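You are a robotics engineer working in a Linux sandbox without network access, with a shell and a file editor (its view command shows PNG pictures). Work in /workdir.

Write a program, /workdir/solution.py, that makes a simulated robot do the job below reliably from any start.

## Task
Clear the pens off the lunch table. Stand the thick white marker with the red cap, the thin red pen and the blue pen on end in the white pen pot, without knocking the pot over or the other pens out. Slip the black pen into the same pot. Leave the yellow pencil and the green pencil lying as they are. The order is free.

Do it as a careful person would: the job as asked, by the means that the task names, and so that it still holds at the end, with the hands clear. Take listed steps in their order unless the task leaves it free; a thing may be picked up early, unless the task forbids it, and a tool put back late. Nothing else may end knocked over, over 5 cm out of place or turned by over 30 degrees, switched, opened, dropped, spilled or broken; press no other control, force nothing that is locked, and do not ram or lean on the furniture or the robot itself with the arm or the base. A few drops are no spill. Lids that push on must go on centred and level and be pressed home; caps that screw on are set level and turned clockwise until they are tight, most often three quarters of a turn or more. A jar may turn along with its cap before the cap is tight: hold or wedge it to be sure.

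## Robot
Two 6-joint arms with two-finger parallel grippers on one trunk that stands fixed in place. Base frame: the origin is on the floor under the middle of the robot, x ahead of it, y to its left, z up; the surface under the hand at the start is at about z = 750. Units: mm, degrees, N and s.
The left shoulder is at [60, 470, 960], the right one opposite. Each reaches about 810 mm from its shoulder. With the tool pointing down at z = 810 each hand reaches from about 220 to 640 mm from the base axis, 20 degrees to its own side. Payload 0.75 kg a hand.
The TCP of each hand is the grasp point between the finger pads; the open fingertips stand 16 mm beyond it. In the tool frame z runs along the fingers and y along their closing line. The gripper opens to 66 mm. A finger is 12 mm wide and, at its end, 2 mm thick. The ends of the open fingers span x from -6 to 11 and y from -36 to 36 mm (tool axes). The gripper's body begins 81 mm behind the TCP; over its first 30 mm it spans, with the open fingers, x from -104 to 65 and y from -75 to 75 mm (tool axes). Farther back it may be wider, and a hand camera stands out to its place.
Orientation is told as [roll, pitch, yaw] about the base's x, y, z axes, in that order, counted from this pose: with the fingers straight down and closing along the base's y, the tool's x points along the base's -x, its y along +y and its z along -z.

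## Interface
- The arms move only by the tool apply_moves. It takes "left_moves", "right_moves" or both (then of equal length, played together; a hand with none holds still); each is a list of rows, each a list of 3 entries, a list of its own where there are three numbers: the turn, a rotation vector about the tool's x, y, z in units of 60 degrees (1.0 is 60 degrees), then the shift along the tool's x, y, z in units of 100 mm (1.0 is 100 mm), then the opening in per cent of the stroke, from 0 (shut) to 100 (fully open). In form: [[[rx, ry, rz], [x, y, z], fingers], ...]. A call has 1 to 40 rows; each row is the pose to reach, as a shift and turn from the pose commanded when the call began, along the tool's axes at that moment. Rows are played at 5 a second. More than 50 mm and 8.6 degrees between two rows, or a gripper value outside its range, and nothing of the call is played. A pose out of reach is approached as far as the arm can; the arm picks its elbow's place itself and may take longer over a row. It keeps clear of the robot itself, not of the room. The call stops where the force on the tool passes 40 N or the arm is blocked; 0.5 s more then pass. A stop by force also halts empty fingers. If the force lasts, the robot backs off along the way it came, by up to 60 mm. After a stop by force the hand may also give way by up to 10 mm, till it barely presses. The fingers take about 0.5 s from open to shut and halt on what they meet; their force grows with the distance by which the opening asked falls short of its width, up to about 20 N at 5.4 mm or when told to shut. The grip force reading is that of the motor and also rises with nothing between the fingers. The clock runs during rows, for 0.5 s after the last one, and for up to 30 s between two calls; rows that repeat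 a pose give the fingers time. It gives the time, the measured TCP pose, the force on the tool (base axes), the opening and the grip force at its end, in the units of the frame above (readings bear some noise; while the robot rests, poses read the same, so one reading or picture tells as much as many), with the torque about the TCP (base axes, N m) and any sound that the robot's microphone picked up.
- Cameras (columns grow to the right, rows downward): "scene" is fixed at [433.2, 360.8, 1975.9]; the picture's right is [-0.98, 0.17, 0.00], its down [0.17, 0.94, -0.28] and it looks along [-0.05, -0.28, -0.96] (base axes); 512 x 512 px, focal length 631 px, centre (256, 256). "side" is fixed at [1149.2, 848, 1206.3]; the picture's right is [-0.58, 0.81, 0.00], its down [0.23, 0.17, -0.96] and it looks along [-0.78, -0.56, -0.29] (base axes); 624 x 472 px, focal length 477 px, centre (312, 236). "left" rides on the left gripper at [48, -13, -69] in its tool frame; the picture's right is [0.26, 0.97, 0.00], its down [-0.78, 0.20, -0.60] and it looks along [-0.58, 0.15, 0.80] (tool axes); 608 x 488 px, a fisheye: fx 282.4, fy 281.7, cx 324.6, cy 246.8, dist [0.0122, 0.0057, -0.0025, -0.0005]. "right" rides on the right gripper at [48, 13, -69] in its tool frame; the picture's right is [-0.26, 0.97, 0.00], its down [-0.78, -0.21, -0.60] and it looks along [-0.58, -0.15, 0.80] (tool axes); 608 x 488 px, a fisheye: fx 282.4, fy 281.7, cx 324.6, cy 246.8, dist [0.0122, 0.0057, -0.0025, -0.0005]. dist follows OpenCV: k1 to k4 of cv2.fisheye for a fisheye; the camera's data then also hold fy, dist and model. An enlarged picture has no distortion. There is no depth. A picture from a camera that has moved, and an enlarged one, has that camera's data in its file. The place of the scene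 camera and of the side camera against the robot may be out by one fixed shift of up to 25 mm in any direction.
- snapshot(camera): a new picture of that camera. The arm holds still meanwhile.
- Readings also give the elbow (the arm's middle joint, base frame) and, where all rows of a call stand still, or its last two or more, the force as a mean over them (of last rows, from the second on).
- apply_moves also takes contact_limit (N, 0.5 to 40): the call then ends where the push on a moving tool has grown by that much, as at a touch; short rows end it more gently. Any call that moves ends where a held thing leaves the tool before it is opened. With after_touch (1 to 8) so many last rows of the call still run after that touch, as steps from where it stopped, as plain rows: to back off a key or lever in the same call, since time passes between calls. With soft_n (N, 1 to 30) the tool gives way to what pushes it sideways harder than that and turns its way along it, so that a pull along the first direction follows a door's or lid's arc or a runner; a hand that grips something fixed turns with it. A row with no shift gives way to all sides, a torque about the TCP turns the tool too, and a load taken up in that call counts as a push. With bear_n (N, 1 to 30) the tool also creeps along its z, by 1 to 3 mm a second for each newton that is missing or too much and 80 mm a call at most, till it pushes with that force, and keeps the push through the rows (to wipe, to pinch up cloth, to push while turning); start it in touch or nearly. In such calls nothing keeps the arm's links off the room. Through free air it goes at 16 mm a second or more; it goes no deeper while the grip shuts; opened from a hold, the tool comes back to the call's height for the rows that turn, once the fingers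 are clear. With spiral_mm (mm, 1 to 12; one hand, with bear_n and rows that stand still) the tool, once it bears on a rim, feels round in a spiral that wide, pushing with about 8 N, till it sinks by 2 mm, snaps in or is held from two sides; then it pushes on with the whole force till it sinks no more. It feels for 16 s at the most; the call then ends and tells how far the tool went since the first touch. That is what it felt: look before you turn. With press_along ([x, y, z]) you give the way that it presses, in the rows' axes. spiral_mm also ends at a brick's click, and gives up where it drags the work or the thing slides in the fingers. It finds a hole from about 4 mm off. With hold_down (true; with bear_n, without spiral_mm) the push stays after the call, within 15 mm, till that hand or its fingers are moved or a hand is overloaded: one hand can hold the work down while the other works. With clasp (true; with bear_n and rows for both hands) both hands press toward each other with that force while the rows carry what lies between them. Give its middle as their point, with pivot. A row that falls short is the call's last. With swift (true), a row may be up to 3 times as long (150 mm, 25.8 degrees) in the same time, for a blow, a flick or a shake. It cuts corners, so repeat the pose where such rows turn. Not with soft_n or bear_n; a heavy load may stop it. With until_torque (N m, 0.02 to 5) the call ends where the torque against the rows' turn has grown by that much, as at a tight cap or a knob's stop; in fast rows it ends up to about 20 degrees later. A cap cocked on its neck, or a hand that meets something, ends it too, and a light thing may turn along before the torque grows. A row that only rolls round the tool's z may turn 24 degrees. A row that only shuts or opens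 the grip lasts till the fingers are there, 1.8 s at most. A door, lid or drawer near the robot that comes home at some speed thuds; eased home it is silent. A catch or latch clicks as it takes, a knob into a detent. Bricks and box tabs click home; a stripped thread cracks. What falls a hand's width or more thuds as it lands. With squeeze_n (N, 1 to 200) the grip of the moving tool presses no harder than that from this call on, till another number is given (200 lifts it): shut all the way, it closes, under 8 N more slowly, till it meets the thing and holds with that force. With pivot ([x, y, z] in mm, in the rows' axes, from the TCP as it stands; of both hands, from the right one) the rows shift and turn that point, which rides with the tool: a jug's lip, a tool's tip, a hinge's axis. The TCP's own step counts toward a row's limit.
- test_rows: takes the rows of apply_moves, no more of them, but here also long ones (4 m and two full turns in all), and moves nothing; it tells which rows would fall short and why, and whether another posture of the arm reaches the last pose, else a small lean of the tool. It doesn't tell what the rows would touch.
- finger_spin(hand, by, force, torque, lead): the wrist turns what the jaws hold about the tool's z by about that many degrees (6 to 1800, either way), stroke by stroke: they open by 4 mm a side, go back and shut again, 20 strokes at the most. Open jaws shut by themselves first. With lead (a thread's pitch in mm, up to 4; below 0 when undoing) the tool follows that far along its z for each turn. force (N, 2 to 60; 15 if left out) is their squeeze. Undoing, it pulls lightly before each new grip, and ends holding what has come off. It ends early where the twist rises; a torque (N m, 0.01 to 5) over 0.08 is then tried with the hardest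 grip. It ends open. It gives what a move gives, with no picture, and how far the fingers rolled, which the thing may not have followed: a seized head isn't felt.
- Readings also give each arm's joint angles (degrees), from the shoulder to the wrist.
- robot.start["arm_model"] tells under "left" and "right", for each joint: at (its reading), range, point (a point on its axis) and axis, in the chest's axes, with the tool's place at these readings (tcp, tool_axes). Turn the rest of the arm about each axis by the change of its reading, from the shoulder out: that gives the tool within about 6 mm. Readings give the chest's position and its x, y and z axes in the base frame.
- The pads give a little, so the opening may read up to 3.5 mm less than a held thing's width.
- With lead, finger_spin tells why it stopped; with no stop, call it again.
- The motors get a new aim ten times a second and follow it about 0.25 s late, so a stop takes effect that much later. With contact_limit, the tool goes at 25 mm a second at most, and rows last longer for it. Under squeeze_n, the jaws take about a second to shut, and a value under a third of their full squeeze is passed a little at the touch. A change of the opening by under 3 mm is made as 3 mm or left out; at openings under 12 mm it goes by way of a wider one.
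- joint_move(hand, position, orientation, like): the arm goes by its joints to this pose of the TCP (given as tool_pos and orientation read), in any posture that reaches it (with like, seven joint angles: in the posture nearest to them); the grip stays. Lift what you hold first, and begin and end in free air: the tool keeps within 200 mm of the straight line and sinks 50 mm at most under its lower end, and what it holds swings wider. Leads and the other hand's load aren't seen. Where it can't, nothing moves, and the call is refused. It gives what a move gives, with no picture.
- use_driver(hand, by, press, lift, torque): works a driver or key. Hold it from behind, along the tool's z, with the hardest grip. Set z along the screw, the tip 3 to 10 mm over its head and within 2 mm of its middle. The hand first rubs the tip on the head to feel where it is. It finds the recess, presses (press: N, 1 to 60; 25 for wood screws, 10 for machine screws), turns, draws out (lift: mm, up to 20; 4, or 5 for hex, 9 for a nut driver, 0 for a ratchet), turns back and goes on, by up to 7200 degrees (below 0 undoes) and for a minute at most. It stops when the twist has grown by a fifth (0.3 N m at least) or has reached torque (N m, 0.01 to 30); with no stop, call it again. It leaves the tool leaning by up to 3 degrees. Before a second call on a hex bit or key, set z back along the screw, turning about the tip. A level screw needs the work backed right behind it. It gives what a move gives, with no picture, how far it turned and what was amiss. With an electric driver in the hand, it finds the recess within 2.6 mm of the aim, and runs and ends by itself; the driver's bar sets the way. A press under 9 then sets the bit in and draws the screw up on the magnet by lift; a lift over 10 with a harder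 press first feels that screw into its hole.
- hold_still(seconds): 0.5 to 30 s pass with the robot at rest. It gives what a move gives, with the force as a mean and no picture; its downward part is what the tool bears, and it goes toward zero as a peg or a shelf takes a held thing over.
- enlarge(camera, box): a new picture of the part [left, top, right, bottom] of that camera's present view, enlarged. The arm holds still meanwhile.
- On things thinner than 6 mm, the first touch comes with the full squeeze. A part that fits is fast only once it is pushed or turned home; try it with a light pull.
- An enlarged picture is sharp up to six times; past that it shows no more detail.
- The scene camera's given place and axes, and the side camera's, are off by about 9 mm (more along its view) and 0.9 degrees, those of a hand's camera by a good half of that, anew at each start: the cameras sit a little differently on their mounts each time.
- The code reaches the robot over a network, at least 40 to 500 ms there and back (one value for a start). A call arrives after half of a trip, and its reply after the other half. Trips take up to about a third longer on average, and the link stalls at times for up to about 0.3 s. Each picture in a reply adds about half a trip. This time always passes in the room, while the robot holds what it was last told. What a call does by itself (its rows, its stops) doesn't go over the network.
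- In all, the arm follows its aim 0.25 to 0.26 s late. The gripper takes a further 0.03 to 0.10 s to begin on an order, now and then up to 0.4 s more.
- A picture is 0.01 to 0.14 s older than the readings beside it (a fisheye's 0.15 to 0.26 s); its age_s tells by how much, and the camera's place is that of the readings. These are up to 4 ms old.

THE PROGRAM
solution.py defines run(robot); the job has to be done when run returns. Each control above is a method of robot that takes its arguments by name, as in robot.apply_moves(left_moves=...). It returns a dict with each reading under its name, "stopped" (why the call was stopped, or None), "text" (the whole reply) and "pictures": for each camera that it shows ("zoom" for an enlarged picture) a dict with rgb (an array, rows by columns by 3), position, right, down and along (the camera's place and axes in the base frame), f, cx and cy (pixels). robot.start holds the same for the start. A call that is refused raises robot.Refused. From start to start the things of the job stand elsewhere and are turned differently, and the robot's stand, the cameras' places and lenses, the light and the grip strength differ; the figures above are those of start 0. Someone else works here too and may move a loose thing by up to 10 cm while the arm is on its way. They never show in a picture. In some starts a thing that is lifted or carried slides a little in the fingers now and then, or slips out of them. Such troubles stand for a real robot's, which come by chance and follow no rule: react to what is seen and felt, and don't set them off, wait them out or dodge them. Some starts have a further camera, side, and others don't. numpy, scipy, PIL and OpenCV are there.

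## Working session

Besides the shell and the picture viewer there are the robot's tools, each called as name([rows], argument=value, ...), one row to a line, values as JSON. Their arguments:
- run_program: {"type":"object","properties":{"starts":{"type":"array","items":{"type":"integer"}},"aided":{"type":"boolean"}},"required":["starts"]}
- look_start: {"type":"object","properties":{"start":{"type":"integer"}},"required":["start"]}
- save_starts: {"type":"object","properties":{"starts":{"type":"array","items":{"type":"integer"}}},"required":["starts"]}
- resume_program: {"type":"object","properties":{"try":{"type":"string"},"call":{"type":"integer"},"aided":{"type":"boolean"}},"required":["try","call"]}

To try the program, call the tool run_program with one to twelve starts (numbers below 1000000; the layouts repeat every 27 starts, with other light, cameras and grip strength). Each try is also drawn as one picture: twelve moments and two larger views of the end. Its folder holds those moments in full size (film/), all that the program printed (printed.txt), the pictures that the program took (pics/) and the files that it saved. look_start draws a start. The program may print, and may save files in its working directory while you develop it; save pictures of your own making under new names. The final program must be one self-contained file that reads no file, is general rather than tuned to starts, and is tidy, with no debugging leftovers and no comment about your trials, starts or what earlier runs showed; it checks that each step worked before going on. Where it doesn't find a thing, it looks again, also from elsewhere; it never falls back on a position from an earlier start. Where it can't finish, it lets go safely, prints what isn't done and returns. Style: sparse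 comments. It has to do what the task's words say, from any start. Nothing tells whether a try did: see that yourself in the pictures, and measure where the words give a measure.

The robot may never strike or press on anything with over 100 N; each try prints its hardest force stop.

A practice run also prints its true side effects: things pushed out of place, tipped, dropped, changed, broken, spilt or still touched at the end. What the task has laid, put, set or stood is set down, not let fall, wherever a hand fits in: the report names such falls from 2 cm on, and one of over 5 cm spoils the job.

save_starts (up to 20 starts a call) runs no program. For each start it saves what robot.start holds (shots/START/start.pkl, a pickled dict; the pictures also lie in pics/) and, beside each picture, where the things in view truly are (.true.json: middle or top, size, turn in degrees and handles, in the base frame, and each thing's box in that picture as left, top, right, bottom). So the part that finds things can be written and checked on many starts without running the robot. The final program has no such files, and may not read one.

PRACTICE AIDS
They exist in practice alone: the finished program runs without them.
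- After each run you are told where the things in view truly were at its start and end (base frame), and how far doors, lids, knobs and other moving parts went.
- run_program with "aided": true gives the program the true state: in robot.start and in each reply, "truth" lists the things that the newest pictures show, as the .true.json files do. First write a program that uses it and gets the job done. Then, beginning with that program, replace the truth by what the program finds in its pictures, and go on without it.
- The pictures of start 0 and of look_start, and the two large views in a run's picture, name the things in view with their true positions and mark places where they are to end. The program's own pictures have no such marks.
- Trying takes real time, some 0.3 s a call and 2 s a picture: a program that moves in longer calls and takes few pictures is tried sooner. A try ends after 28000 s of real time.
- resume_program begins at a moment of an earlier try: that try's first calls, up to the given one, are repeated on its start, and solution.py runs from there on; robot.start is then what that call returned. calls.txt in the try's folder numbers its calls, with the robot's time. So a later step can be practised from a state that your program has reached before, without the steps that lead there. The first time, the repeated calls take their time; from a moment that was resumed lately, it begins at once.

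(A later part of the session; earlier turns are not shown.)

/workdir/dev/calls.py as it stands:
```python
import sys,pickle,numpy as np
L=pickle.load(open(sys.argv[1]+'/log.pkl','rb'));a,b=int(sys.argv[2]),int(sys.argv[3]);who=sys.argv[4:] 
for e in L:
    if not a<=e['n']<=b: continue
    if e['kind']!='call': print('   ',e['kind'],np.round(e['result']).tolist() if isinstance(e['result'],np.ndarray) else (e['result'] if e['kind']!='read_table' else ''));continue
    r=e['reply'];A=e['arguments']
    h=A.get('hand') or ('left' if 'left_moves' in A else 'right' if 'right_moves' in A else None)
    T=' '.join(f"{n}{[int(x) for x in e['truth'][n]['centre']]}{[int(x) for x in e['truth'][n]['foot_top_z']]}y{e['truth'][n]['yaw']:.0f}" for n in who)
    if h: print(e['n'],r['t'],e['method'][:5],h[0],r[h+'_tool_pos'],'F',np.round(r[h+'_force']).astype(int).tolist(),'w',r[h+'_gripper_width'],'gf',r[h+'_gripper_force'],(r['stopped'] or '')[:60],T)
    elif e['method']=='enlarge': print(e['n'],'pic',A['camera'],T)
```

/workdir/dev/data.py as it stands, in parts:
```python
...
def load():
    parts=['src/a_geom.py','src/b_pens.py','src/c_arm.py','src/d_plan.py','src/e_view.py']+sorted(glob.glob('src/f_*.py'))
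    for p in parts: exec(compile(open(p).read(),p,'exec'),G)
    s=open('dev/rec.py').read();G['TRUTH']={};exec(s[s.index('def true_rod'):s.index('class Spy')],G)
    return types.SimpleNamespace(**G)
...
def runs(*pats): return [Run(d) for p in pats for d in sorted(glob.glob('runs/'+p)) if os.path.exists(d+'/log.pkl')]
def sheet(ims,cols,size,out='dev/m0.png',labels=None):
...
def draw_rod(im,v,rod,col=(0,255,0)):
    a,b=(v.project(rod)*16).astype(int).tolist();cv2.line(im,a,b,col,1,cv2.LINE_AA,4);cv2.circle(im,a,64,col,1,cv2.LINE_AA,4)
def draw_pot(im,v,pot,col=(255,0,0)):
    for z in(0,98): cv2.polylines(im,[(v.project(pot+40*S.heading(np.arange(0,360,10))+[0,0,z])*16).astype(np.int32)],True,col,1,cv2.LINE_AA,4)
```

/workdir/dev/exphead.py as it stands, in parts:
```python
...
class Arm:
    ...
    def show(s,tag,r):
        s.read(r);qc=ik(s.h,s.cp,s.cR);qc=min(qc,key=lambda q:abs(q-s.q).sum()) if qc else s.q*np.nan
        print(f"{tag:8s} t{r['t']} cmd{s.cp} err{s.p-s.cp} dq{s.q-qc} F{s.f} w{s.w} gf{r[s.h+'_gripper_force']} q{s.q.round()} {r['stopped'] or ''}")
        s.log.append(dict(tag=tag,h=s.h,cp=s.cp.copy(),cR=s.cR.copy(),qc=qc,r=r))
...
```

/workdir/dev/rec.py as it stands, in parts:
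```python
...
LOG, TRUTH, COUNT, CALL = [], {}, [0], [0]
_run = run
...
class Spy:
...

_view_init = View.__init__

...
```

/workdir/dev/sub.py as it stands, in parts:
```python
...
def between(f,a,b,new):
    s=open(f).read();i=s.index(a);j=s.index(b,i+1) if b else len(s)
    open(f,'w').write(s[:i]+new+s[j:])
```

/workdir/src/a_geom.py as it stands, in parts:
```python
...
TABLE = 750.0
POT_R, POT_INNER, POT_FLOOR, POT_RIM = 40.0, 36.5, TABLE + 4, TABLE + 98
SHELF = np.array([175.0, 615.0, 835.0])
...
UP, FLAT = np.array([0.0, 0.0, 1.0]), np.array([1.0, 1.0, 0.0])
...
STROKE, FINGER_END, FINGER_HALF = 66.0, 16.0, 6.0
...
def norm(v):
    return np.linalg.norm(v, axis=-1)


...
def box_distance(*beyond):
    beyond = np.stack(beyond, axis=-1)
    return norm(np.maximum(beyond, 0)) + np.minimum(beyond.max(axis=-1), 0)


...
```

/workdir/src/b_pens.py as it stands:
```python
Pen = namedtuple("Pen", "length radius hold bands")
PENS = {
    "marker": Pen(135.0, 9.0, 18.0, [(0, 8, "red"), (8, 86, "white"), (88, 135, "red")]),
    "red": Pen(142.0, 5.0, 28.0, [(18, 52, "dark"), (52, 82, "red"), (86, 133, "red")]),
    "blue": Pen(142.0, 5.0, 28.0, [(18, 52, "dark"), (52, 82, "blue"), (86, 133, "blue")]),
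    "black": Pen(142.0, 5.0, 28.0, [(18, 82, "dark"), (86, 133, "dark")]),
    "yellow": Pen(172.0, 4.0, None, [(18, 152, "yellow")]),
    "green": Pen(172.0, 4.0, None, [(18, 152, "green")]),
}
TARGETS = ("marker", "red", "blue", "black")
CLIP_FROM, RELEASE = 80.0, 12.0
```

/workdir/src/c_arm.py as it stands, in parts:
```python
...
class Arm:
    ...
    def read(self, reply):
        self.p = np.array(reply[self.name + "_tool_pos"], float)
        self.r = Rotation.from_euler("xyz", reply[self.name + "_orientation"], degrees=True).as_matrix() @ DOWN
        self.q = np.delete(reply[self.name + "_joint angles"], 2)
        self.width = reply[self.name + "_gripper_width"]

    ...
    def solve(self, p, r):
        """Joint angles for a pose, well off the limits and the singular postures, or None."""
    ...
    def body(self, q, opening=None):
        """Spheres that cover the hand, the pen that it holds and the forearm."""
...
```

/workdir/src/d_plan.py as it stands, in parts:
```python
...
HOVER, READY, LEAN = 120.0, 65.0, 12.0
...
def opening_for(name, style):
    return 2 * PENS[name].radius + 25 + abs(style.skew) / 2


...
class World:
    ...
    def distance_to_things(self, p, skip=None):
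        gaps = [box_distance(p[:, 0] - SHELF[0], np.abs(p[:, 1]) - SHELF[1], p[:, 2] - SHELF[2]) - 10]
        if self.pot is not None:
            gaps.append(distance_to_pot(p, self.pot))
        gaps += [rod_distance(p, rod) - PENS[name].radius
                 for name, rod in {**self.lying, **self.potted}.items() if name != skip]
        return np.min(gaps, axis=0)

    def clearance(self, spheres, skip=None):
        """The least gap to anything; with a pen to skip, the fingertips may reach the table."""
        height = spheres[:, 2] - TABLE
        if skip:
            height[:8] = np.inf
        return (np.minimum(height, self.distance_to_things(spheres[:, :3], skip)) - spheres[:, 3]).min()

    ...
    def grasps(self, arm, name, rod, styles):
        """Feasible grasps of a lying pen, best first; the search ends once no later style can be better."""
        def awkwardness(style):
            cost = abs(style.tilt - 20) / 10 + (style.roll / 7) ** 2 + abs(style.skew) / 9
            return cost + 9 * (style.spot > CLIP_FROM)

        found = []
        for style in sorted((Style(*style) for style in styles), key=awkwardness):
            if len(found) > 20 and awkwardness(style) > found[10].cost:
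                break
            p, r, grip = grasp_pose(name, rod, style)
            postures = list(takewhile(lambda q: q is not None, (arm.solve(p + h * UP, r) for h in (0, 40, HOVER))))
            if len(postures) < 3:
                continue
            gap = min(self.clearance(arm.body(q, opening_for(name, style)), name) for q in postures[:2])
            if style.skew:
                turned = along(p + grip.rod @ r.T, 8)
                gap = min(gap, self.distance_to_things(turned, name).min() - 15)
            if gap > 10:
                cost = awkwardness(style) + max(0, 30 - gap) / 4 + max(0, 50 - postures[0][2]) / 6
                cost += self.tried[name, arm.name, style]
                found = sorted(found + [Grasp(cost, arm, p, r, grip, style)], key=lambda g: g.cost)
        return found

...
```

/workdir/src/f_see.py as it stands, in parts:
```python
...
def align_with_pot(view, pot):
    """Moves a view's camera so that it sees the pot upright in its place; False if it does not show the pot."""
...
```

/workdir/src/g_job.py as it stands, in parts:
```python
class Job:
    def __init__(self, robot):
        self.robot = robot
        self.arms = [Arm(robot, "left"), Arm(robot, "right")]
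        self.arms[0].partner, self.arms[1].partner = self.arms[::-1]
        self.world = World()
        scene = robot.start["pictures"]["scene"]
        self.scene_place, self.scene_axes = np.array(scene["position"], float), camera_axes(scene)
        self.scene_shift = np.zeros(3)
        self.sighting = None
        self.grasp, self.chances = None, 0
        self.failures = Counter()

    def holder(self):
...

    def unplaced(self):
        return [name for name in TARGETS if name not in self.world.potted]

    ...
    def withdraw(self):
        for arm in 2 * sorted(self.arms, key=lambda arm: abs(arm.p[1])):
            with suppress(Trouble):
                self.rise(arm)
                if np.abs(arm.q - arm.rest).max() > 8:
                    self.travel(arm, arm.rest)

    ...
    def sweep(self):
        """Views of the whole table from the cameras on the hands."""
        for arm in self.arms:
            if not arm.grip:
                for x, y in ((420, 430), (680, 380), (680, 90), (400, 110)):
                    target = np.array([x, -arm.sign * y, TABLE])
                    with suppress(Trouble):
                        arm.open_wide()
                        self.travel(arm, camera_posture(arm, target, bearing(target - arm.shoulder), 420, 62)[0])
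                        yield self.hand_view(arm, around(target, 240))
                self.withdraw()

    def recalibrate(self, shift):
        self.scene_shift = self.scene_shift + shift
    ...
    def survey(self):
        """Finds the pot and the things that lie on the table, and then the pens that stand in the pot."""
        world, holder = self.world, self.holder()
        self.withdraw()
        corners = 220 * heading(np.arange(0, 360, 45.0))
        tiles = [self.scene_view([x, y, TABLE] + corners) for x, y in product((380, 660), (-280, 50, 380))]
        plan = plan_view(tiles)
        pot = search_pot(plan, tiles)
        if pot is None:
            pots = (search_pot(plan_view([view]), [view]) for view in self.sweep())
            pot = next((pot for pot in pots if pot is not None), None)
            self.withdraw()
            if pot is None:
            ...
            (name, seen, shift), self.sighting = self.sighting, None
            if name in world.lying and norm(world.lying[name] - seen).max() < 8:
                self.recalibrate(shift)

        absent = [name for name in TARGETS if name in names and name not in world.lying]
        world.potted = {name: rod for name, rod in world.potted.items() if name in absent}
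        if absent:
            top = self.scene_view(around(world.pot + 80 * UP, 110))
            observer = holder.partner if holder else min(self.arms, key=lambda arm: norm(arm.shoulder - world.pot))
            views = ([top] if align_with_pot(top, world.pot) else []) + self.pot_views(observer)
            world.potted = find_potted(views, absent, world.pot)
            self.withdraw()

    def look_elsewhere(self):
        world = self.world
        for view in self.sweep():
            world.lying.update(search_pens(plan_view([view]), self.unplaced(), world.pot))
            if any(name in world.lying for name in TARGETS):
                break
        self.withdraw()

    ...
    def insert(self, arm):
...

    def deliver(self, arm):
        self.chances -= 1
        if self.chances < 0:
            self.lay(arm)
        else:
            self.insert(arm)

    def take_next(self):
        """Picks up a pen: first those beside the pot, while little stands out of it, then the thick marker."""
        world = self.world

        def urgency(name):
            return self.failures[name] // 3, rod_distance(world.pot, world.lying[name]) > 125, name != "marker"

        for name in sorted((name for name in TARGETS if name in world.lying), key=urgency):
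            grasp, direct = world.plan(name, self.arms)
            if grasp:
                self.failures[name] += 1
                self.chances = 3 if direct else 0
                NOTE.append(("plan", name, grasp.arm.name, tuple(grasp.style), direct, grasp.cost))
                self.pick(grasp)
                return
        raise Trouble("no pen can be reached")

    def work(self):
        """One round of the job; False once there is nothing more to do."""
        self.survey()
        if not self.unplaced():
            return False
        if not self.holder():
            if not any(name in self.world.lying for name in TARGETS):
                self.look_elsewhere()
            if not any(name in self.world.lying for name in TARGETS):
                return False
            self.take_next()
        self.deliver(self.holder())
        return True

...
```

```bash
cd /workdir && python - <<'E'
import sys;sys.path.insert(0,'dev');from sub import *
sub('src/g_job.py',
('''        self.failures = Counter()
''','''        self.attempts, self.searched = Counter(), False
'''),
('''        world, holder = self.world, self.holder()
        self.withdraw()
''','''        self.withdraw()
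        world, holder = self.world, self.holder()
'''),
('''            observer = holder.partner if holder else min(self.arms, key=lambda arm: norm(arm.shoulder - world.pot))
''','''            nearer, farther = sorted(self.arms, key=lambda arm: norm(arm.shoulder - world.pot))
            observer = holder.partner if holder else farther if self.searched else nearer
'''),
('return self.failures[name] // 3,','return self.attempts[name] // 3,'),
('''                self.failures[name] += 1
''','''                self.attempts[name] += 1
                world.tried[name, grasp.arm.name, grasp.style] += 1
'''),
('''            if not any(name in self.world.lying for name in TARGETS):
                self.look_elsewhere()
            if not any(name in self.world.lying for name in TARGETS):
                return False
''','''            if not self.waiting():
                self.look_elsewhere()
            if not self.waiting():
                again, self.searched = not self.searched, True
                return again
'''),
('''            if any(name in world.lying for name in TARGETS):
''','''            if self.waiting():
'''),
('sorted((name for name in TARGETS if name in world.lying), key=urgency)','sorted(self.waiting(), key=urgency)'),
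('''    def unplaced(self):''','''    def waiting(self):
        return [name for name in TARGETS if name in self.world.lying]

    def unplaced(self):'''),
('''        self.deliver(self.holder())
''','''        self.deliver(self.grasp.arm)
'''),
('''    def deliver(self, arm):
        self.chances -= 1
''','''    def deliver(self, arm):
        """Puts the held pen in the pot; if that cannot be done from this grip, lays it down to take it anew."""
        self.chances -= 1
'''))
sub('src/d_plan.py',
('''            postures = list(takewhile(lambda q: q is not None, (arm.solve(p + h * UP, r) for h in (0, 40, HOVER))))
            if len(postures) < 3:
                continue
            gap = min(self.clearance(arm.body(q, opening_for(name, style)), name) for q in postures[:2])
''','''            postures = list(takewhile(lambda q: q is not None, (arm.solve(p + h * UP, r) for h in (0, 40, 80, HOVER))))
            if len(postures) < 4:
                continue
            openings = [opening_for(name, style)] * 2 + [STROKE] * 2
            gap = self.clearance(np.stack([arm.body(*step) for step in zip(postures, openings)]), name)
'''),
('cost += self.tried[name, arm.name, style]','cost += 0.7 * self.tried[name, arm.name, style]'),
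('box_distance(p[:, 0] - SHELF[0], np.abs(p[:, 1]) - SHELF[1], p[:, 2] - SHELF[2])','box_distance(p[..., 0] - SHELF[0], np.abs(p[..., 1]) - SHELF[1], p[..., 2] - SHELF[2])'),
('''        height = spheres[:, 2] - TABLE
        if skip:
            height[:8] = np.inf
        return (np.minimum(height, self.distance_to_things(spheres[:, :3], skip)) - spheres[:, 3]).min()''',
'''        height = spheres[..., 2] - TABLE
        if skip:
            height[..., :8] = np.inf
        return (np.minimum(height, self.distance_to_things(spheres[..., :3], skip)) - spheres[..., 3]).min()'''))
between('dev/rec.py','_view_init =',None,'''_view_of = view_of


def view_of(picture):
    view = _view_of(picture)
    view.ordinal = picture.get("ordinal")
    return view


def _plain(x):
    if isinstance(x, View):
        return dict(view=getattr(x, "ordinal", None), position=x.position.copy(), axes=x.axes.copy())
    if isinstance(x, (list, tuple)):
        return [_plain(y) for y in x]
    return None if callable(x) else x


def _recorded(name):
    function = globals()[name]

    def call(*arguments):
        before = _plain(arguments)
        NOTE.values = []
        result = function(*arguments)
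        LOG.append(dict(kind=name, n=CALL[0], arguments=before, result=_plain(result), truth=dict(TRUTH), scores=NOTE.values))
        return result
    globals()[name] = call


class Notes:
    values = []

    def append(self, x):
        if not isinstance(x, tuple):
            return self.values.append(round(float(x), 2))
        true = ""
        if x[0] == "release" and x[1] in TRUTH:
            true = f"true low {TRUTH[x[1]]['foot_top_z'][0] - POT_FLOOR:.0f}"
        _print(CALL[0], *[np.round(v).astype(int).tolist() if isinstance(v, np.ndarray) else round(v, 1) if isinstance(v, float) else v for v in x], true)

    def extend(self, xs):
        for x in xs:
            self.append(x)


NOTE, _print = Notes(), print


def print(*words):
    _print(CALL[0], *[str(w)[:110] for w in words])


def run(robot):
    for name in ("search_pot", "search_pens", "align_with_pot", "find_lying", "find_held", "find_potted"):
        _recorded(name)
    try:
        _run(Spy(robot))
    finally:
        pickle.dump(LOG, open("log.pkl", "wb"))
        _print("calls", CALL[0], "pictures", COUNT[0], "t", [e["reply"]["t"] for e in LOG if "t" in e.get("reply", {})][-1:])
''')
E
cat > dev/build.sh <<'E'
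#!/bin/bash
# usage: build.sh rec|final
cd /workdir
parts="src/a_geom.py src/b_pens.py src/c_arm.py src/d_plan.py src/e_view.py src/f_see.py src/g_job.py"
case $1 in
 rec) (cat $parts; echo; echo; cat dev/rec.py) > solution.py;;
 final) cat $parts | grep -v 'NOTE' > solution.py;;
esac
python -c "import ast;ast.parse(open('solution.py').read())" && wc -l solution.py
E
dev/build.sh rec; python -m pyflakes solution.py 2>&1 | head; cat dev/plantest.py; tail -c 200 src/f_see.py
```

```text
1200 solution.py
python3.13: No module named pyflakes
import sys,pickle,time,types,numpy as np
sys.path.insert(0,'dev');import kin
src=''.join(open(f'src/{f}.py').read() for f in('a_geom','b_pens','c_arm','d_plan'));exec(src)
for s in range(27):
    st=pickle.load(open(f'shots/{s}/start.pkl','rb'));rb=types.SimpleNamespace(start=st)
    arms=[Arm(rb,'left'),Arm(rb,'right')];w=World();T=kin.truth(s)
    w.pot=np.array([t for t in T if t['name']=='pen pot'][0]['centre']);w.pot[2]=750
    P=[t for t in T if t['name']=='marker pen']+sorted([t for t in T if t['name']=='pen'],key=lambda t:-t['centre'][1])
    for n,t in zip(('marker','red','black','blue'),P):
        w.lying[n]=np.array(t['centre'])+np.outer([.5,-.5],heading(t['yaw']))*PENS[n].length
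    o=f'{s:2d}';t0=time.time()
    for n,rod in w.lying.items():
        w.room=lambda p:np.min([rod_distance(p,r) for m,r in w.lying.items() if m!=n],0)
        g,l=w.plan(n,arms)
        o+=f' | {"RELAY " if l else ""}{g.arm.name[0]} {tuple(int(x) for x in g.style)} {g.cost:.1f}' if g else ' | NONE'
    print(o,round(time.time()-t0,1))
n(views, name, pot)
        NOTE.append(value)
        if value > 0.04:
            found[name] = rod
            views = [without_pen(view, name, rod) for view in views]
    return found


NOTE = []
```

```bash
cd /workdir && python - <<'E'
s=open('src/f_see.py').read();s=s[:s.index('NOTE = []')];open('src/f_see.py','w').write(s)
s=open('dev/data.py').read().replace("G={}","G={'NOTE':[]}");open('dev/data.py','w').write(s)
E
dev/build.sh rec; grep -n "truth\|TRUTH" src/*.py | head
```

```text
1199 solution.py
```

run_program(starts=[1,3], aided=true)

```text
start 1: the program ran to its end; ended at 507 s after 494 calls; force stops 0; side effects: none; picture: runs/010_start1/film.png
truly, at the start (base frame, mm): marker pen middle [624.0, 262.0, 759.0], turned -12.0 degrees; pot of pens top [402.0, 53.0, 754.0], turned 161.0 degrees; pen middle [530.0, 129.0, 755.0], turned 97.0 degrees; pen middle [252.0, -163.0, 755.0], turned 104.0 degrees; pen middle [449.0, -129.0, 755.0], turned -79.0 degrees; pen pot middle [402.0, 53.0, 799.0], turned 161.0 degrees; pencil middle [600.0, -204.0, 754.0], turned 45.0 degrees; pencil middle [656.0, -260.0, 754.0], turned 45.0 degrees
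truly, at the end (base frame, mm): marker pen middle [410.0, 40.0, 818.0], turned 87.0 degrees; pot of pens top [402.0, 53.0, 754.0], turned 161.0 degrees; pen middle [394.0, 68.0, 816.0], turned 45.0 degrees; pen middle [409.0, 66.0, 814.0], turned -1.0 degrees; pen middle [402.0, 55.0, 816.0], turned 39.0 degrees; pen pot middle [402.0, 53.0, 799.0], turned 161.0 degrees; shift list middle [354.0, -636.0, 750.0], its own corners [[430.0, -802.0, 750.0], [535.0, -620.0, 750.0], [277.0, -471.0, 751.0], [172.0, -653.0, 750.0]], 100% lying open; paper cup middle [-35.0, -672.0, 806.0], turned 45.0 degrees
10 plan black right (0, 28.0, 20, 0, 0) True 0.0 
18 Looking again: the black pen lies too far from where it was expected.
28 plan marker left (0, 18.0, 20, 0, 0) True 0.0 
73 release marker 0.8 0.0 -0.2 [1, 2, 0] [1, 11, 11] [1, 15, 4] true low -1
103 plan red left (0, 28.0, 20, 0, 0) True 0.0 
106 Looking again: the pot has been moved.
129 plan red left (0, 28.0, 20, 0, 0) True 0.7 
132 Looking again: the pot has been moved.
155 plan red left (0, 28.0, 28, 0, 0) True 0.8 
158 Looking again: the pot has been moved.
180 plan blue right (1, 60, 20, 15, 0) False 8.3 
240 plan blue right (0, 28.0, 20, 0, 0) True 0.0 
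287 release blue 4.6 0.0 -4.9 [0, 2, 0] [-21, 4, 1] [-22, 5, 4] true low -1
316 plan black right (0, 28.0, 20, 0, 0) True 0.7 
363 release black 6.8 0.0 -3.8 [-1, 1, 0] [-21, -7, 2] [-23, -7, 4] true low -1
392 plan red left (0, 28.0, 10, 0, 0) True 1.0 
438 release red 16.7 0.0 1.7 [-1, 0, 0] [-23, 1, 8] [-27, -2, 4] true low -1
458 Looking again: the pot is not where it was seen.
494 The marker and the three pens stand in the pot.
calls 494 pictures 129 t [507.1]

start 3: the program ran to its end; ended at 499 s after 477 calls; force stops 0; side effects: none; picture: runs/010_start3/film.png
truly, at the start (base frame, mm): marker pen middle [398.0, 256.0, 759.0], turned 150.0 degrees; pot of pens top [574.0, 18.0, 754.0], turned -148.0 degrees; pen middle [397.0, 44.0, 755.0], turned 167.0 degrees; pen middle [546.0, -323.0, 755.0], turned -127.0 degrees; pen middle [418.0, -190.0, 755.0], turned 128.0 degrees; pen pot middle [574.0, 18.0, 799.0], turned -148.0 degrees
truly, at the end (base frame, mm): marker pen middle [570.0, 23.0, 821.0], turned 59.0 degrees; pot of pens top [574.0, 18.0, 754.0], turned -148.0 degrees; pen middle [577.0, 9.0, 813.0], turned -30.0 degrees; pen middle [556.0, 23.0, 816.0], turned 91.0 degrees; pen middle [580.0, 32.0, 815.0], turned 132.0 degrees; pen pot middle [574.0, 18.0, 799.0], turned -148.0 degrees
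11 plan red left (0, 28.0, 20, 0, 0) True 0.0 
16 Looking again: the red pen lies too far from where it was expected.
25 plan red left (0, 28.0, 20, 0, 0) True 0.7 
70 release red 0.0 0.0 1.0 [1, 1, 0] [-4, 1, 7] [-9, 2, 4] true low -1
97 plan marker left (0, 18.0, 20, 0, -14) True 1.6 
142 release marker 8.6 0.0 0.1 [1, 1, 0] [4, 14, 6] [2, 13, 4] true low -1
170 plan blue right (0, 28.0, 10, 0, 0) True 1.0 
180 Looking again: the blue pen is not where it was seen.
201 plan blue right (0, 28.0, 10, 0, 0) True 1.7 
249 release blue 8.3 0.0 -6.7 [-1, -1, 0] [-15, -22, -1] [-13, -21, 4] true low 0
275 plan black right (0, 28.0, 20, 0, 0) True 0.0 
312 Looking again: the black pen is not over its place in the pot.
338 Looking again: the right arm cannot reach the pot.
357 Looking again: the right arm cannot reach the pot.
404 plan black right (0, 28.0, 10, 0, 0) True 1.0 
450 release black 21.5 35.0 -6.5 [0, 0, 0] [17, -1, 35] [12, -4, 4] true low 31
477 The marker and the three pens stand in the pot.
calls 477 pictures 127 t [499.0]
```

View /workdir/runs/010_start3/film.png

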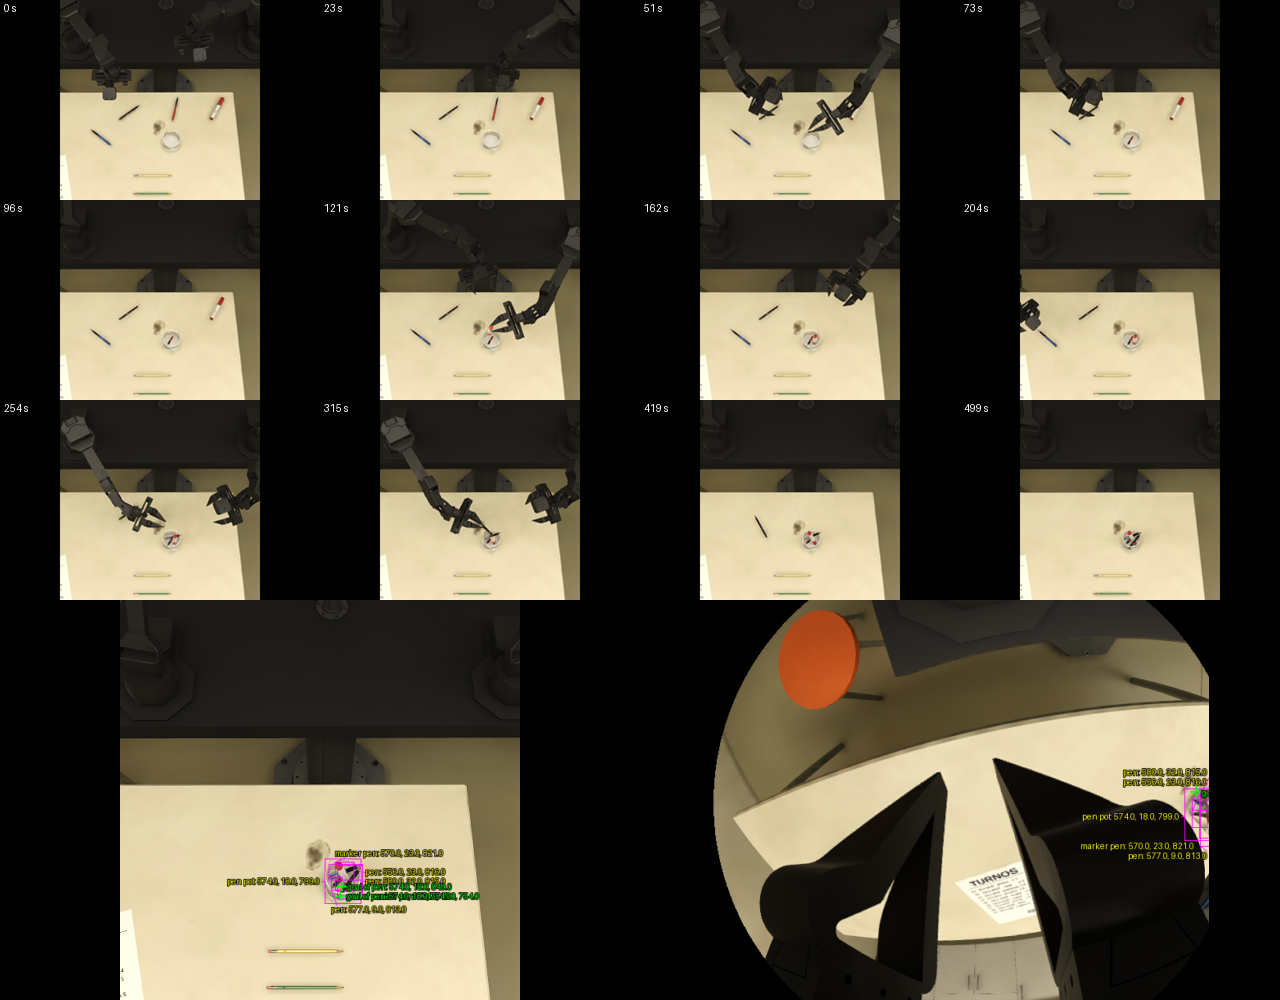

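```bash
cd /workdir && cat > dev/show.py <<'E'
# show.py run a b [cols size]: pictures taken between calls a and b, with the fits drawn in
import sys;sys.path.insert(0,'dev');from data import *
COL=dict(marker=(255,255,0),red=(255,0,255),blue=(0,255,255),black=(0,255,0),yellow=(255,128,0),green=(0,128,255))
ims=[];lab=[]
spec=[a for a in sys.argv[1:] if ':' in a];rest=[int(a) for a in sys.argv[1:] if ':' not in a]
for sp in spec:
    name,a,b=sp.split(':');a,b=int(a),int(b);r=runs(name)[0];I={};L={}
    def im(k):
        o=k['view'] if isinstance(k,dict) else k
        if o not in I: I[o]=r.view(o).rgb.copy();L[o]=''
        return o
    for e in r.log:
        if not a<=e['n']<=b: continue
        k=e['kind'];A=e.get('arguments')
        if k=='call':
            if 'picture' in e: L[im(e['picture'])]=f"{name[4:]} c{e['n']}"
        elif k=='align_with_pot':
            o=im(A[0]);v=r.view(A[0],True);pot=np.array(A[1]);draw_pot(I[o],v,pot,(255,160,160));S.align_with_pot(v,pot);draw_pot(I[o],v,pot);L[o]+=f" p{e['scores']}"
        elif k=='find_lying':
            o=im(A[0]);L[o]+=f" {e['scores']}"
            if e['result'] is not None: draw_rod(I[o],r.view(A[0],True),e['result'])
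        elif k=='find_held':
            for kk in A[0]:
                o=im(kk);v=r.view(kk,True);draw_rod(I[o],v,A[2],(0,0,255));L[o]+=f" h{e['scores']}"
                if e['result'] is not None: draw_rod(I[o],v,e['result'])
        elif k=='find_potted':
            for kk in A[0]:
                o=im(kk);v=r.view(kk,True)
                for n,rod in e['result'].items(): draw_rod(I[o],v,rod,COL[n])
            L[o]+=f" {e['scores']}"
    ims+=[I[o] for o in sorted(I)];lab+=[L[o] for o in sorted(I)]
cols,size=rest or (5,380)
sheet(ims,cols,size,labels=lab)
E
python dev/show.py 010_start1:106:106 010_start1:132:132 010_start1:450:458 010_start3:262:272 010_start3:295:312; python dev/calls.py runs/010_start3 280 313 black | cut -c1-200
```

```text
281 pic right black[418, -190, 755][750, 760]y128
    find_lying [[372.0, -130.0, 755.0], [457.0, -243.0, 748.0]]
282 287.1 apply r [386.7, -147.9, 817.9] F [3, 3, 6] w 66.1 gf 0.1  black[418, -190, 755][750, 760]y128
284 pic right black[418, -190, 755][750, 760]y128
    find_lying [[372.0, -134.0, 754.0], [457.0, -248.0, 750.0]]
285 289.4 apply r [384.3, -151.1, 785.6] F [2, 5, 5] w 42.0 gf 0.0  black[418, -190, 755][750, 760]y128
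287 pic right black[418, -190, 755][750, 760]y128
    find_lying [[373.0, -140.0, 752.0], [459.0, -253.0, 749.0]]
288 291.4 apply r [385.9, -157.4, 770.4] F [2, 4, 6] w 36.0 gf 0.1  black[418, -190, 755][750, 760]y128
289 292.3 apply r [386.4, -157.7, 767.1] F [1, 5, 10] w 35.7 gf 0.1  black[418, -190, 755][750, 760]y128
290 293.0 apply r [386.4, -157.7, 767.1] F [-10, -9, 15] w 35.4 gf 0.0  black[418, -190, 755][750, 760]y128
291 293.8 apply r [386.1, -158.0, 767.3] F [-2, 1, 2] w 36.2 gf 1.0  black[418, -190, 755][750, 760]y128
292 295.5 apply r [386.2, -158.4, 767.1] F [5, 8, 1] w 20.0 gf 0.0  black[418, -190, 755][750, 760]y128
293 296.9 apply r [386.3, -159.2, 766.8] F [5, 6, 2] w 8.4 gf 21.2  black[415, -193, 756][748, 763]y129
294 299.1 apply r [383.1, -163.7, 859.2] F [0, -3, -9] w 8.1 gf 20.0  black[410, -198, 837][820, 855]y128
295 300.6 joint r [446.8, -35.7, 950.7] F [-6, -5, -5] w 8.1 gf 19.6  black[459, -43, 903][840, 966]y120
296 302.0 joint r [545.5, -5.1, 1169.9] F [0, 1, -6] w 8.1 gf 19.8  black[560, 25, 1129][1060, 1198]y-132
297 303.1 joint r [571.4, 12.0, 1021.3] F [-18, -11, -1] w 8.1 gf 19.2  black[578, 37, 976][905, 1047]y-113
298 305.2 joint l [409.7, 61.0, 1109.0] F [-9, 16, -8] w 65.8 gf 0.1  black[578, 37, 975][903, 1046]y-111
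299 306.0 joint l [416.5, 50.6, 1066.1] F [-3, 6, 1] w 65.8 gf 0.0  black[579, 37, 975][903, 1046]y-111
301 pic left black[579, 37, 975][903, 1046]y-111
    align_with_pot True
302 308.4 joint l [406.3, 67.1, 1136.8] F [9, -14, 5] w 65.8 gf 0.1  black[579, 37, 975][903, 1046]y-111
303 309.8 joint l [463.0, 117.4, 1101.7] F [-18, 13, -12] w 65.8 gf 0.1  black[579, 37, 975][903, 1046]y-111
304 311.2 joint l [513.6, 171.2, 1110.1] F [-22, 9, -12] w 65.8 gf 0.1  black[579, 37, 975][903, 1046]y-111
305 312.0 joint l [524.0, 167.3, 1065.9] F [-10, 4, -1] w 65.8 gf 0.0  black[579, 37, 974][903, 1046]y-111
307 pic left black[579, 37, 974][903, 1046]y-111
    align_with_pot True
    find_held [[574.0, 27.0, 1045.0], [584.0, 41.0, 904.0]]
308 315.3 apply r [558.1, -41.4, 986.3] F [20, 12, -2] w 8.1 gf 19.2  black[568, -3, 947][880, 1014]y-108
309 316.5 apply r [560.8, -40.7, 990.1] F [6, 4, 4] w 8.1 gf 19.5  black[572, -1, 952][886, 1018]y-110
310 317.7 apply r [561.5, -41.3, 974.7] F [4, 0, 5] w 8.1 gf 19.8  black[573, -1, 938][872, 1003]y-111
312 pic left black[572, -1, 936][870, 1002]y-111
    align_with_pot True
    find_held [[556.0, -32.0, 993.0], [592.0, -20.0, 856.0]]
313 321.3 apply r [555.4, -48.5, 1013.7] F [-2, 0, -9] w 8.1 gf 19.1  black[565, -11, 973][905, 1040]y-108
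```

View /workdir/dev/m0.png

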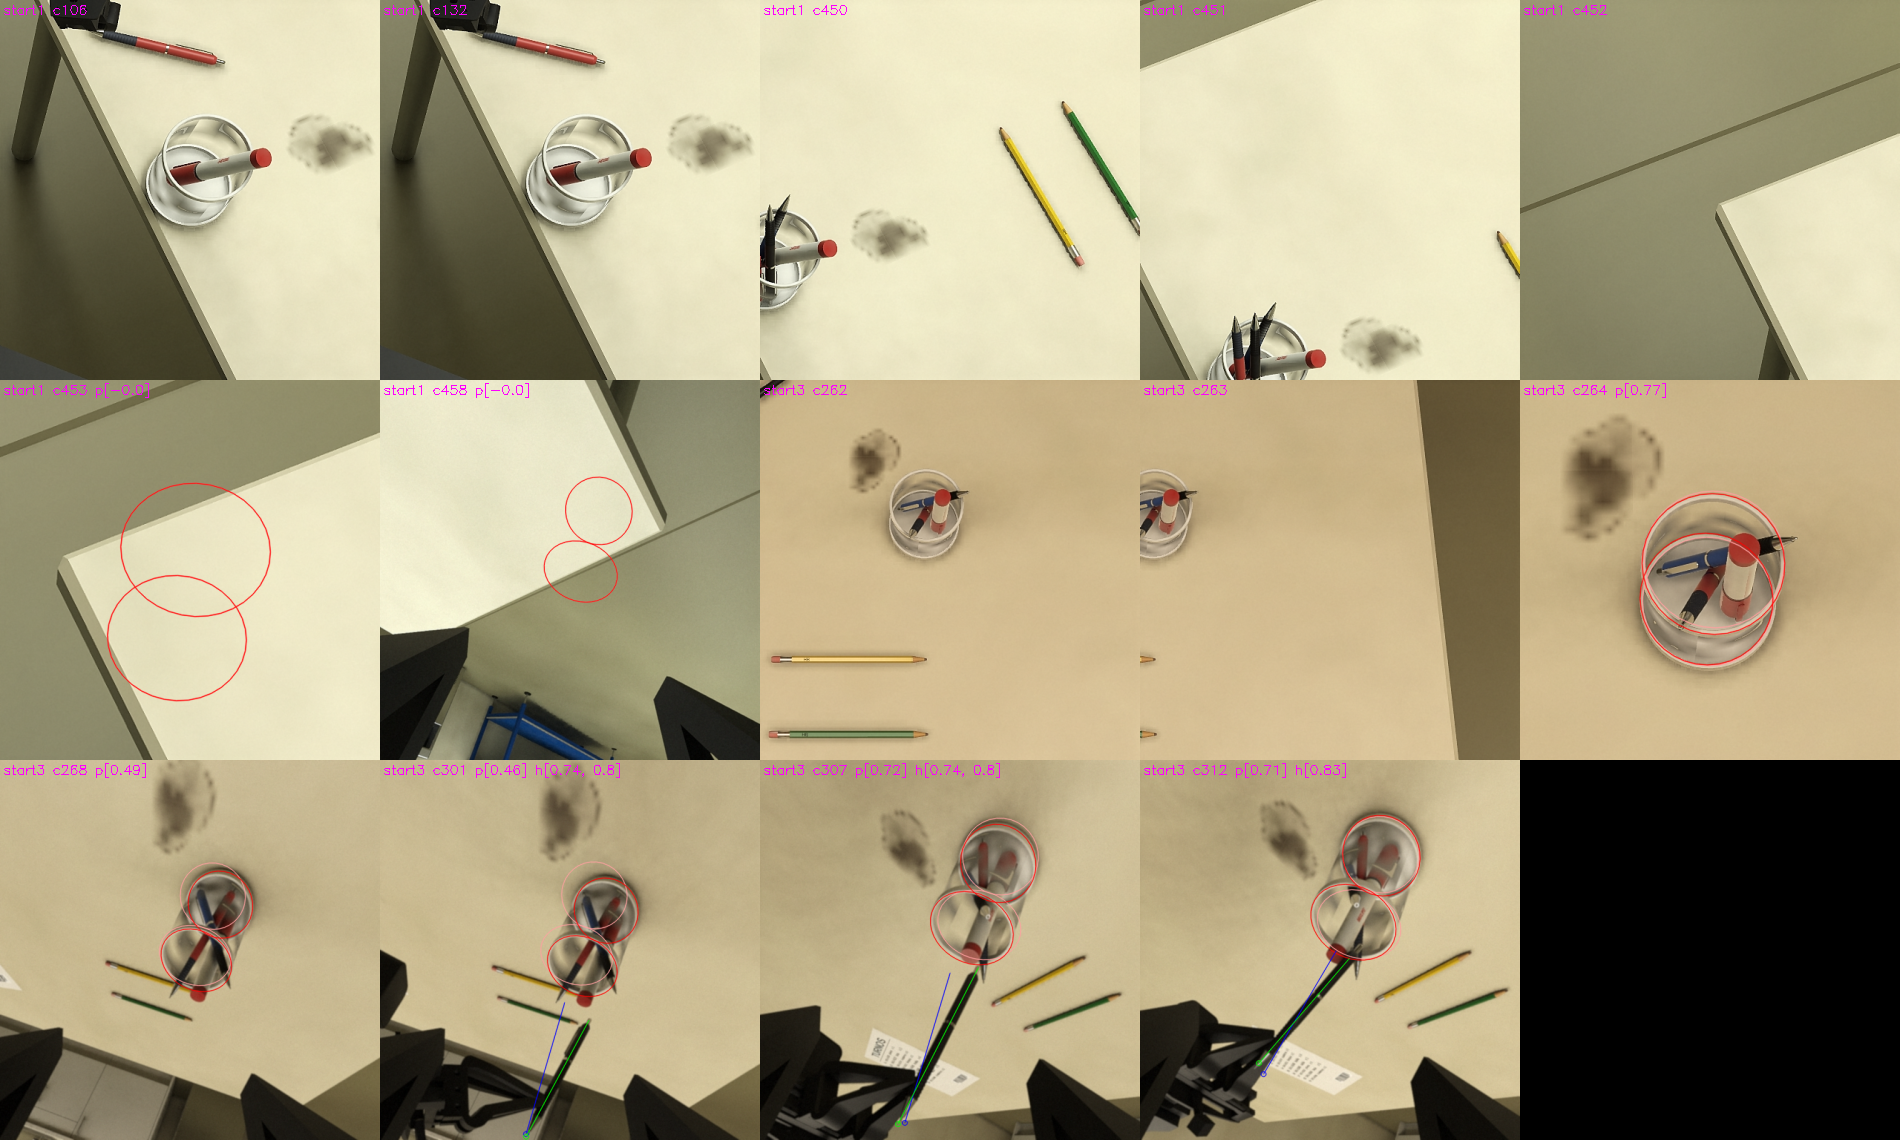

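```bash
cd /workdir && cat > dev/maps.py <<'E'
import sys;sys.path.insert(0,'dev');from data import *
ims=[];lab=[]
for sp in sys.argv[1:]:
    name,c=sp.split(':');r=runs(name)[0];e=[e for e in r.log if e['n']==int(c) and 'picture' in e][0];v=r.view(e['picture'])
    ims+=[v.rgb,np.dstack([v.maps['white'],v.maps['table'],v.maps['dark']])];lab+=[sp,'']
    print(sp,np.percentile(v.rgb.reshape(-1,3),[50,75,93,99.5],axis=0).tolist())
sheet(ims,4,470,labels=lab)
E
python dev/maps.py 010_start1:106 010_start1:448 010_start1:452 010_start1:450; python - <<'E'
import sys;sys.path.insert(0,'dev');from data import *
for r in runs('010*'):
    print(r.name,[(e['n'],e['scores']) for e in r.of('search_pot')]);print([e['scores'][0] for e in r.of('align_with_pot')]);print([e['scores'] for e in r.of('find_held')]);print([e['scores'] for e in r.of('find_potted')]);print([e['scores'] for e in r.of('search_pens')])
E
```

```text
010_start1:106 [[219.0, 215.0, 182.0], [236.0, 231.0, 197.0], [240.0, 235.0, 201.0], [245.0, 243.0, 224.0]]
010_start1:448 [[214.0, 210.0, 177.0], [236.0, 231.0, 197.0], [240.0, 235.0, 201.0], [244.0, 240.0, 218.0]]
010_start1:452 [[148.0, 145.0, 110.0], [156.0, 152.0, 117.0], [237.0, 232.0, 198.0], [241.0, 235.0, 202.0]]
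010_start1:450 [[239.0, 233.0, 199.0], [241.0, 236.0, 201.0], [243.0, 238.0, 203.0], [246.0, 240.0, 214.0]]
010_start1 [(10, [0.45]), (28, [0.37]), (88, [0.31]), (115, [0.31]), (141, [0.31]), (166, [0.31]), (226, [0.31]), (302, [0.28]), (378, [0.27]), (452, [0.2]), (466, [0.2]), (470, [0.19]), (474, []), (478, [0.31])]
[0.41, 0.46, 0.42, 0.37, 0.47, 0.47, 0.37, 0.47, 0.48, 0.37, 0.47, 0.47, 0.36, 0.47, 0.48, 0.37, 0.47, 0.47, 0.42, 0.46, 0.46, 0.34, 0.45, 0.46, 0.39, 0.37, 0.32, 0.31, 0.46, 0.42, 0.3, 0.52, 0.47, -0.0, -0.0, 0.29, 0.37, 0.36]
[[0.62, 0.52], [0.55], [0.43, 0.39], [0.38], [0.83, 0.91], [0.91], [0.69, 0.61], [0.59]]
[[0.31], [0.31], [0.31], [0.31], [0.3], [0.34, 0.17], [0.34, 0.18, 0.16], [0.27, 0.25, 0.12, 0.05]]
[[0.7, 0.96, 0.87, 0.85, 0.97, 0.97], [0.7, 0.95, 0.84, 0.8, 0.97, 0.97], [0.36, 0.96, 0.84, 0.8, 0.97, 0.97], [0.36, 0.96, 0.84, 0.8, 0.97, 0.97], [0.36, 0.96, 0.84, 0.8, 0.97, 0.97], [0.36, 0.96, 0.84, 0.8, 0.97, 0.97], [0.36, 0.96, 0.82, 0.8, 0.97, 0.97], [0.36, 0.95, 0.08, 0.8, 0.97, 0.96], [0.36, 0.96, -0.63, 0.31, 0.97, 0.96], [0.3, 0.48, 0.51, 0.97, 0.97], [0.26, 0.21, 0.27, 0.97, 0.97]]
010_start3 [(11, [0.81]), (25, [0.8]), (84, [0.7]), (157, [0.65]), (189, [0.65]), (263, [0.64]), (325, [0.65]), (344, [0.66]), (363, [0.65]), (391, [0.65]), (465, [0.56])]
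[0.8, 0.79, 0.78, 0.78, 0.67, 0.78, 0.66, 0.88, 0.76, 0.8, 0.57, 0.73, 0.76, 0.58, 0.73, 0.53, 0.72, 0.71, 0.77, 0.49, 0.7, 0.46, 0.72, 0.71, 0.71, 0.47, 0.68, 0.75, 0.47, 0.67, 0.75, 0.48, 0.67, 0.75, 0.48, 0.67, 0.48, 0.65, 0.62, 0.75, 0.49, 0.65]
[[0.74, 0.66], [0.81], [0.68, 0.7], [0.69], [0.33, 0.51], [0.53], [0.74, 0.8], [0.83], [0.75, 0.87], [0.84]]
[[0.49], [0.36, 0.13], [0.35, 0.14], [0.29, 0.12, 0.13], [0.3, 0.2, 0.14], [0.31, 0.2, 0.14], [0.22, 0.2, 0.11], [0.31, 0.2, 0.14], [0.25, 0.21, 0.16, 0.09]]
[[0.82, 0.91, 0.89, 0.88], [0.82, 0.91, 0.88, 0.87], [0.82, 0.23, 0.89, 0.87], [0.21, 0.1, 0.89, 0.87], [0.21, 0.1, 0.89, 0.87], [0.23, 0.11, 0.01, 0.88], [0.23, 0.19], [0.23, 0.2], [0.23, 0.16], [0.24, 0.19, 0.88], [0.24, 0.14, 0.14]]
```

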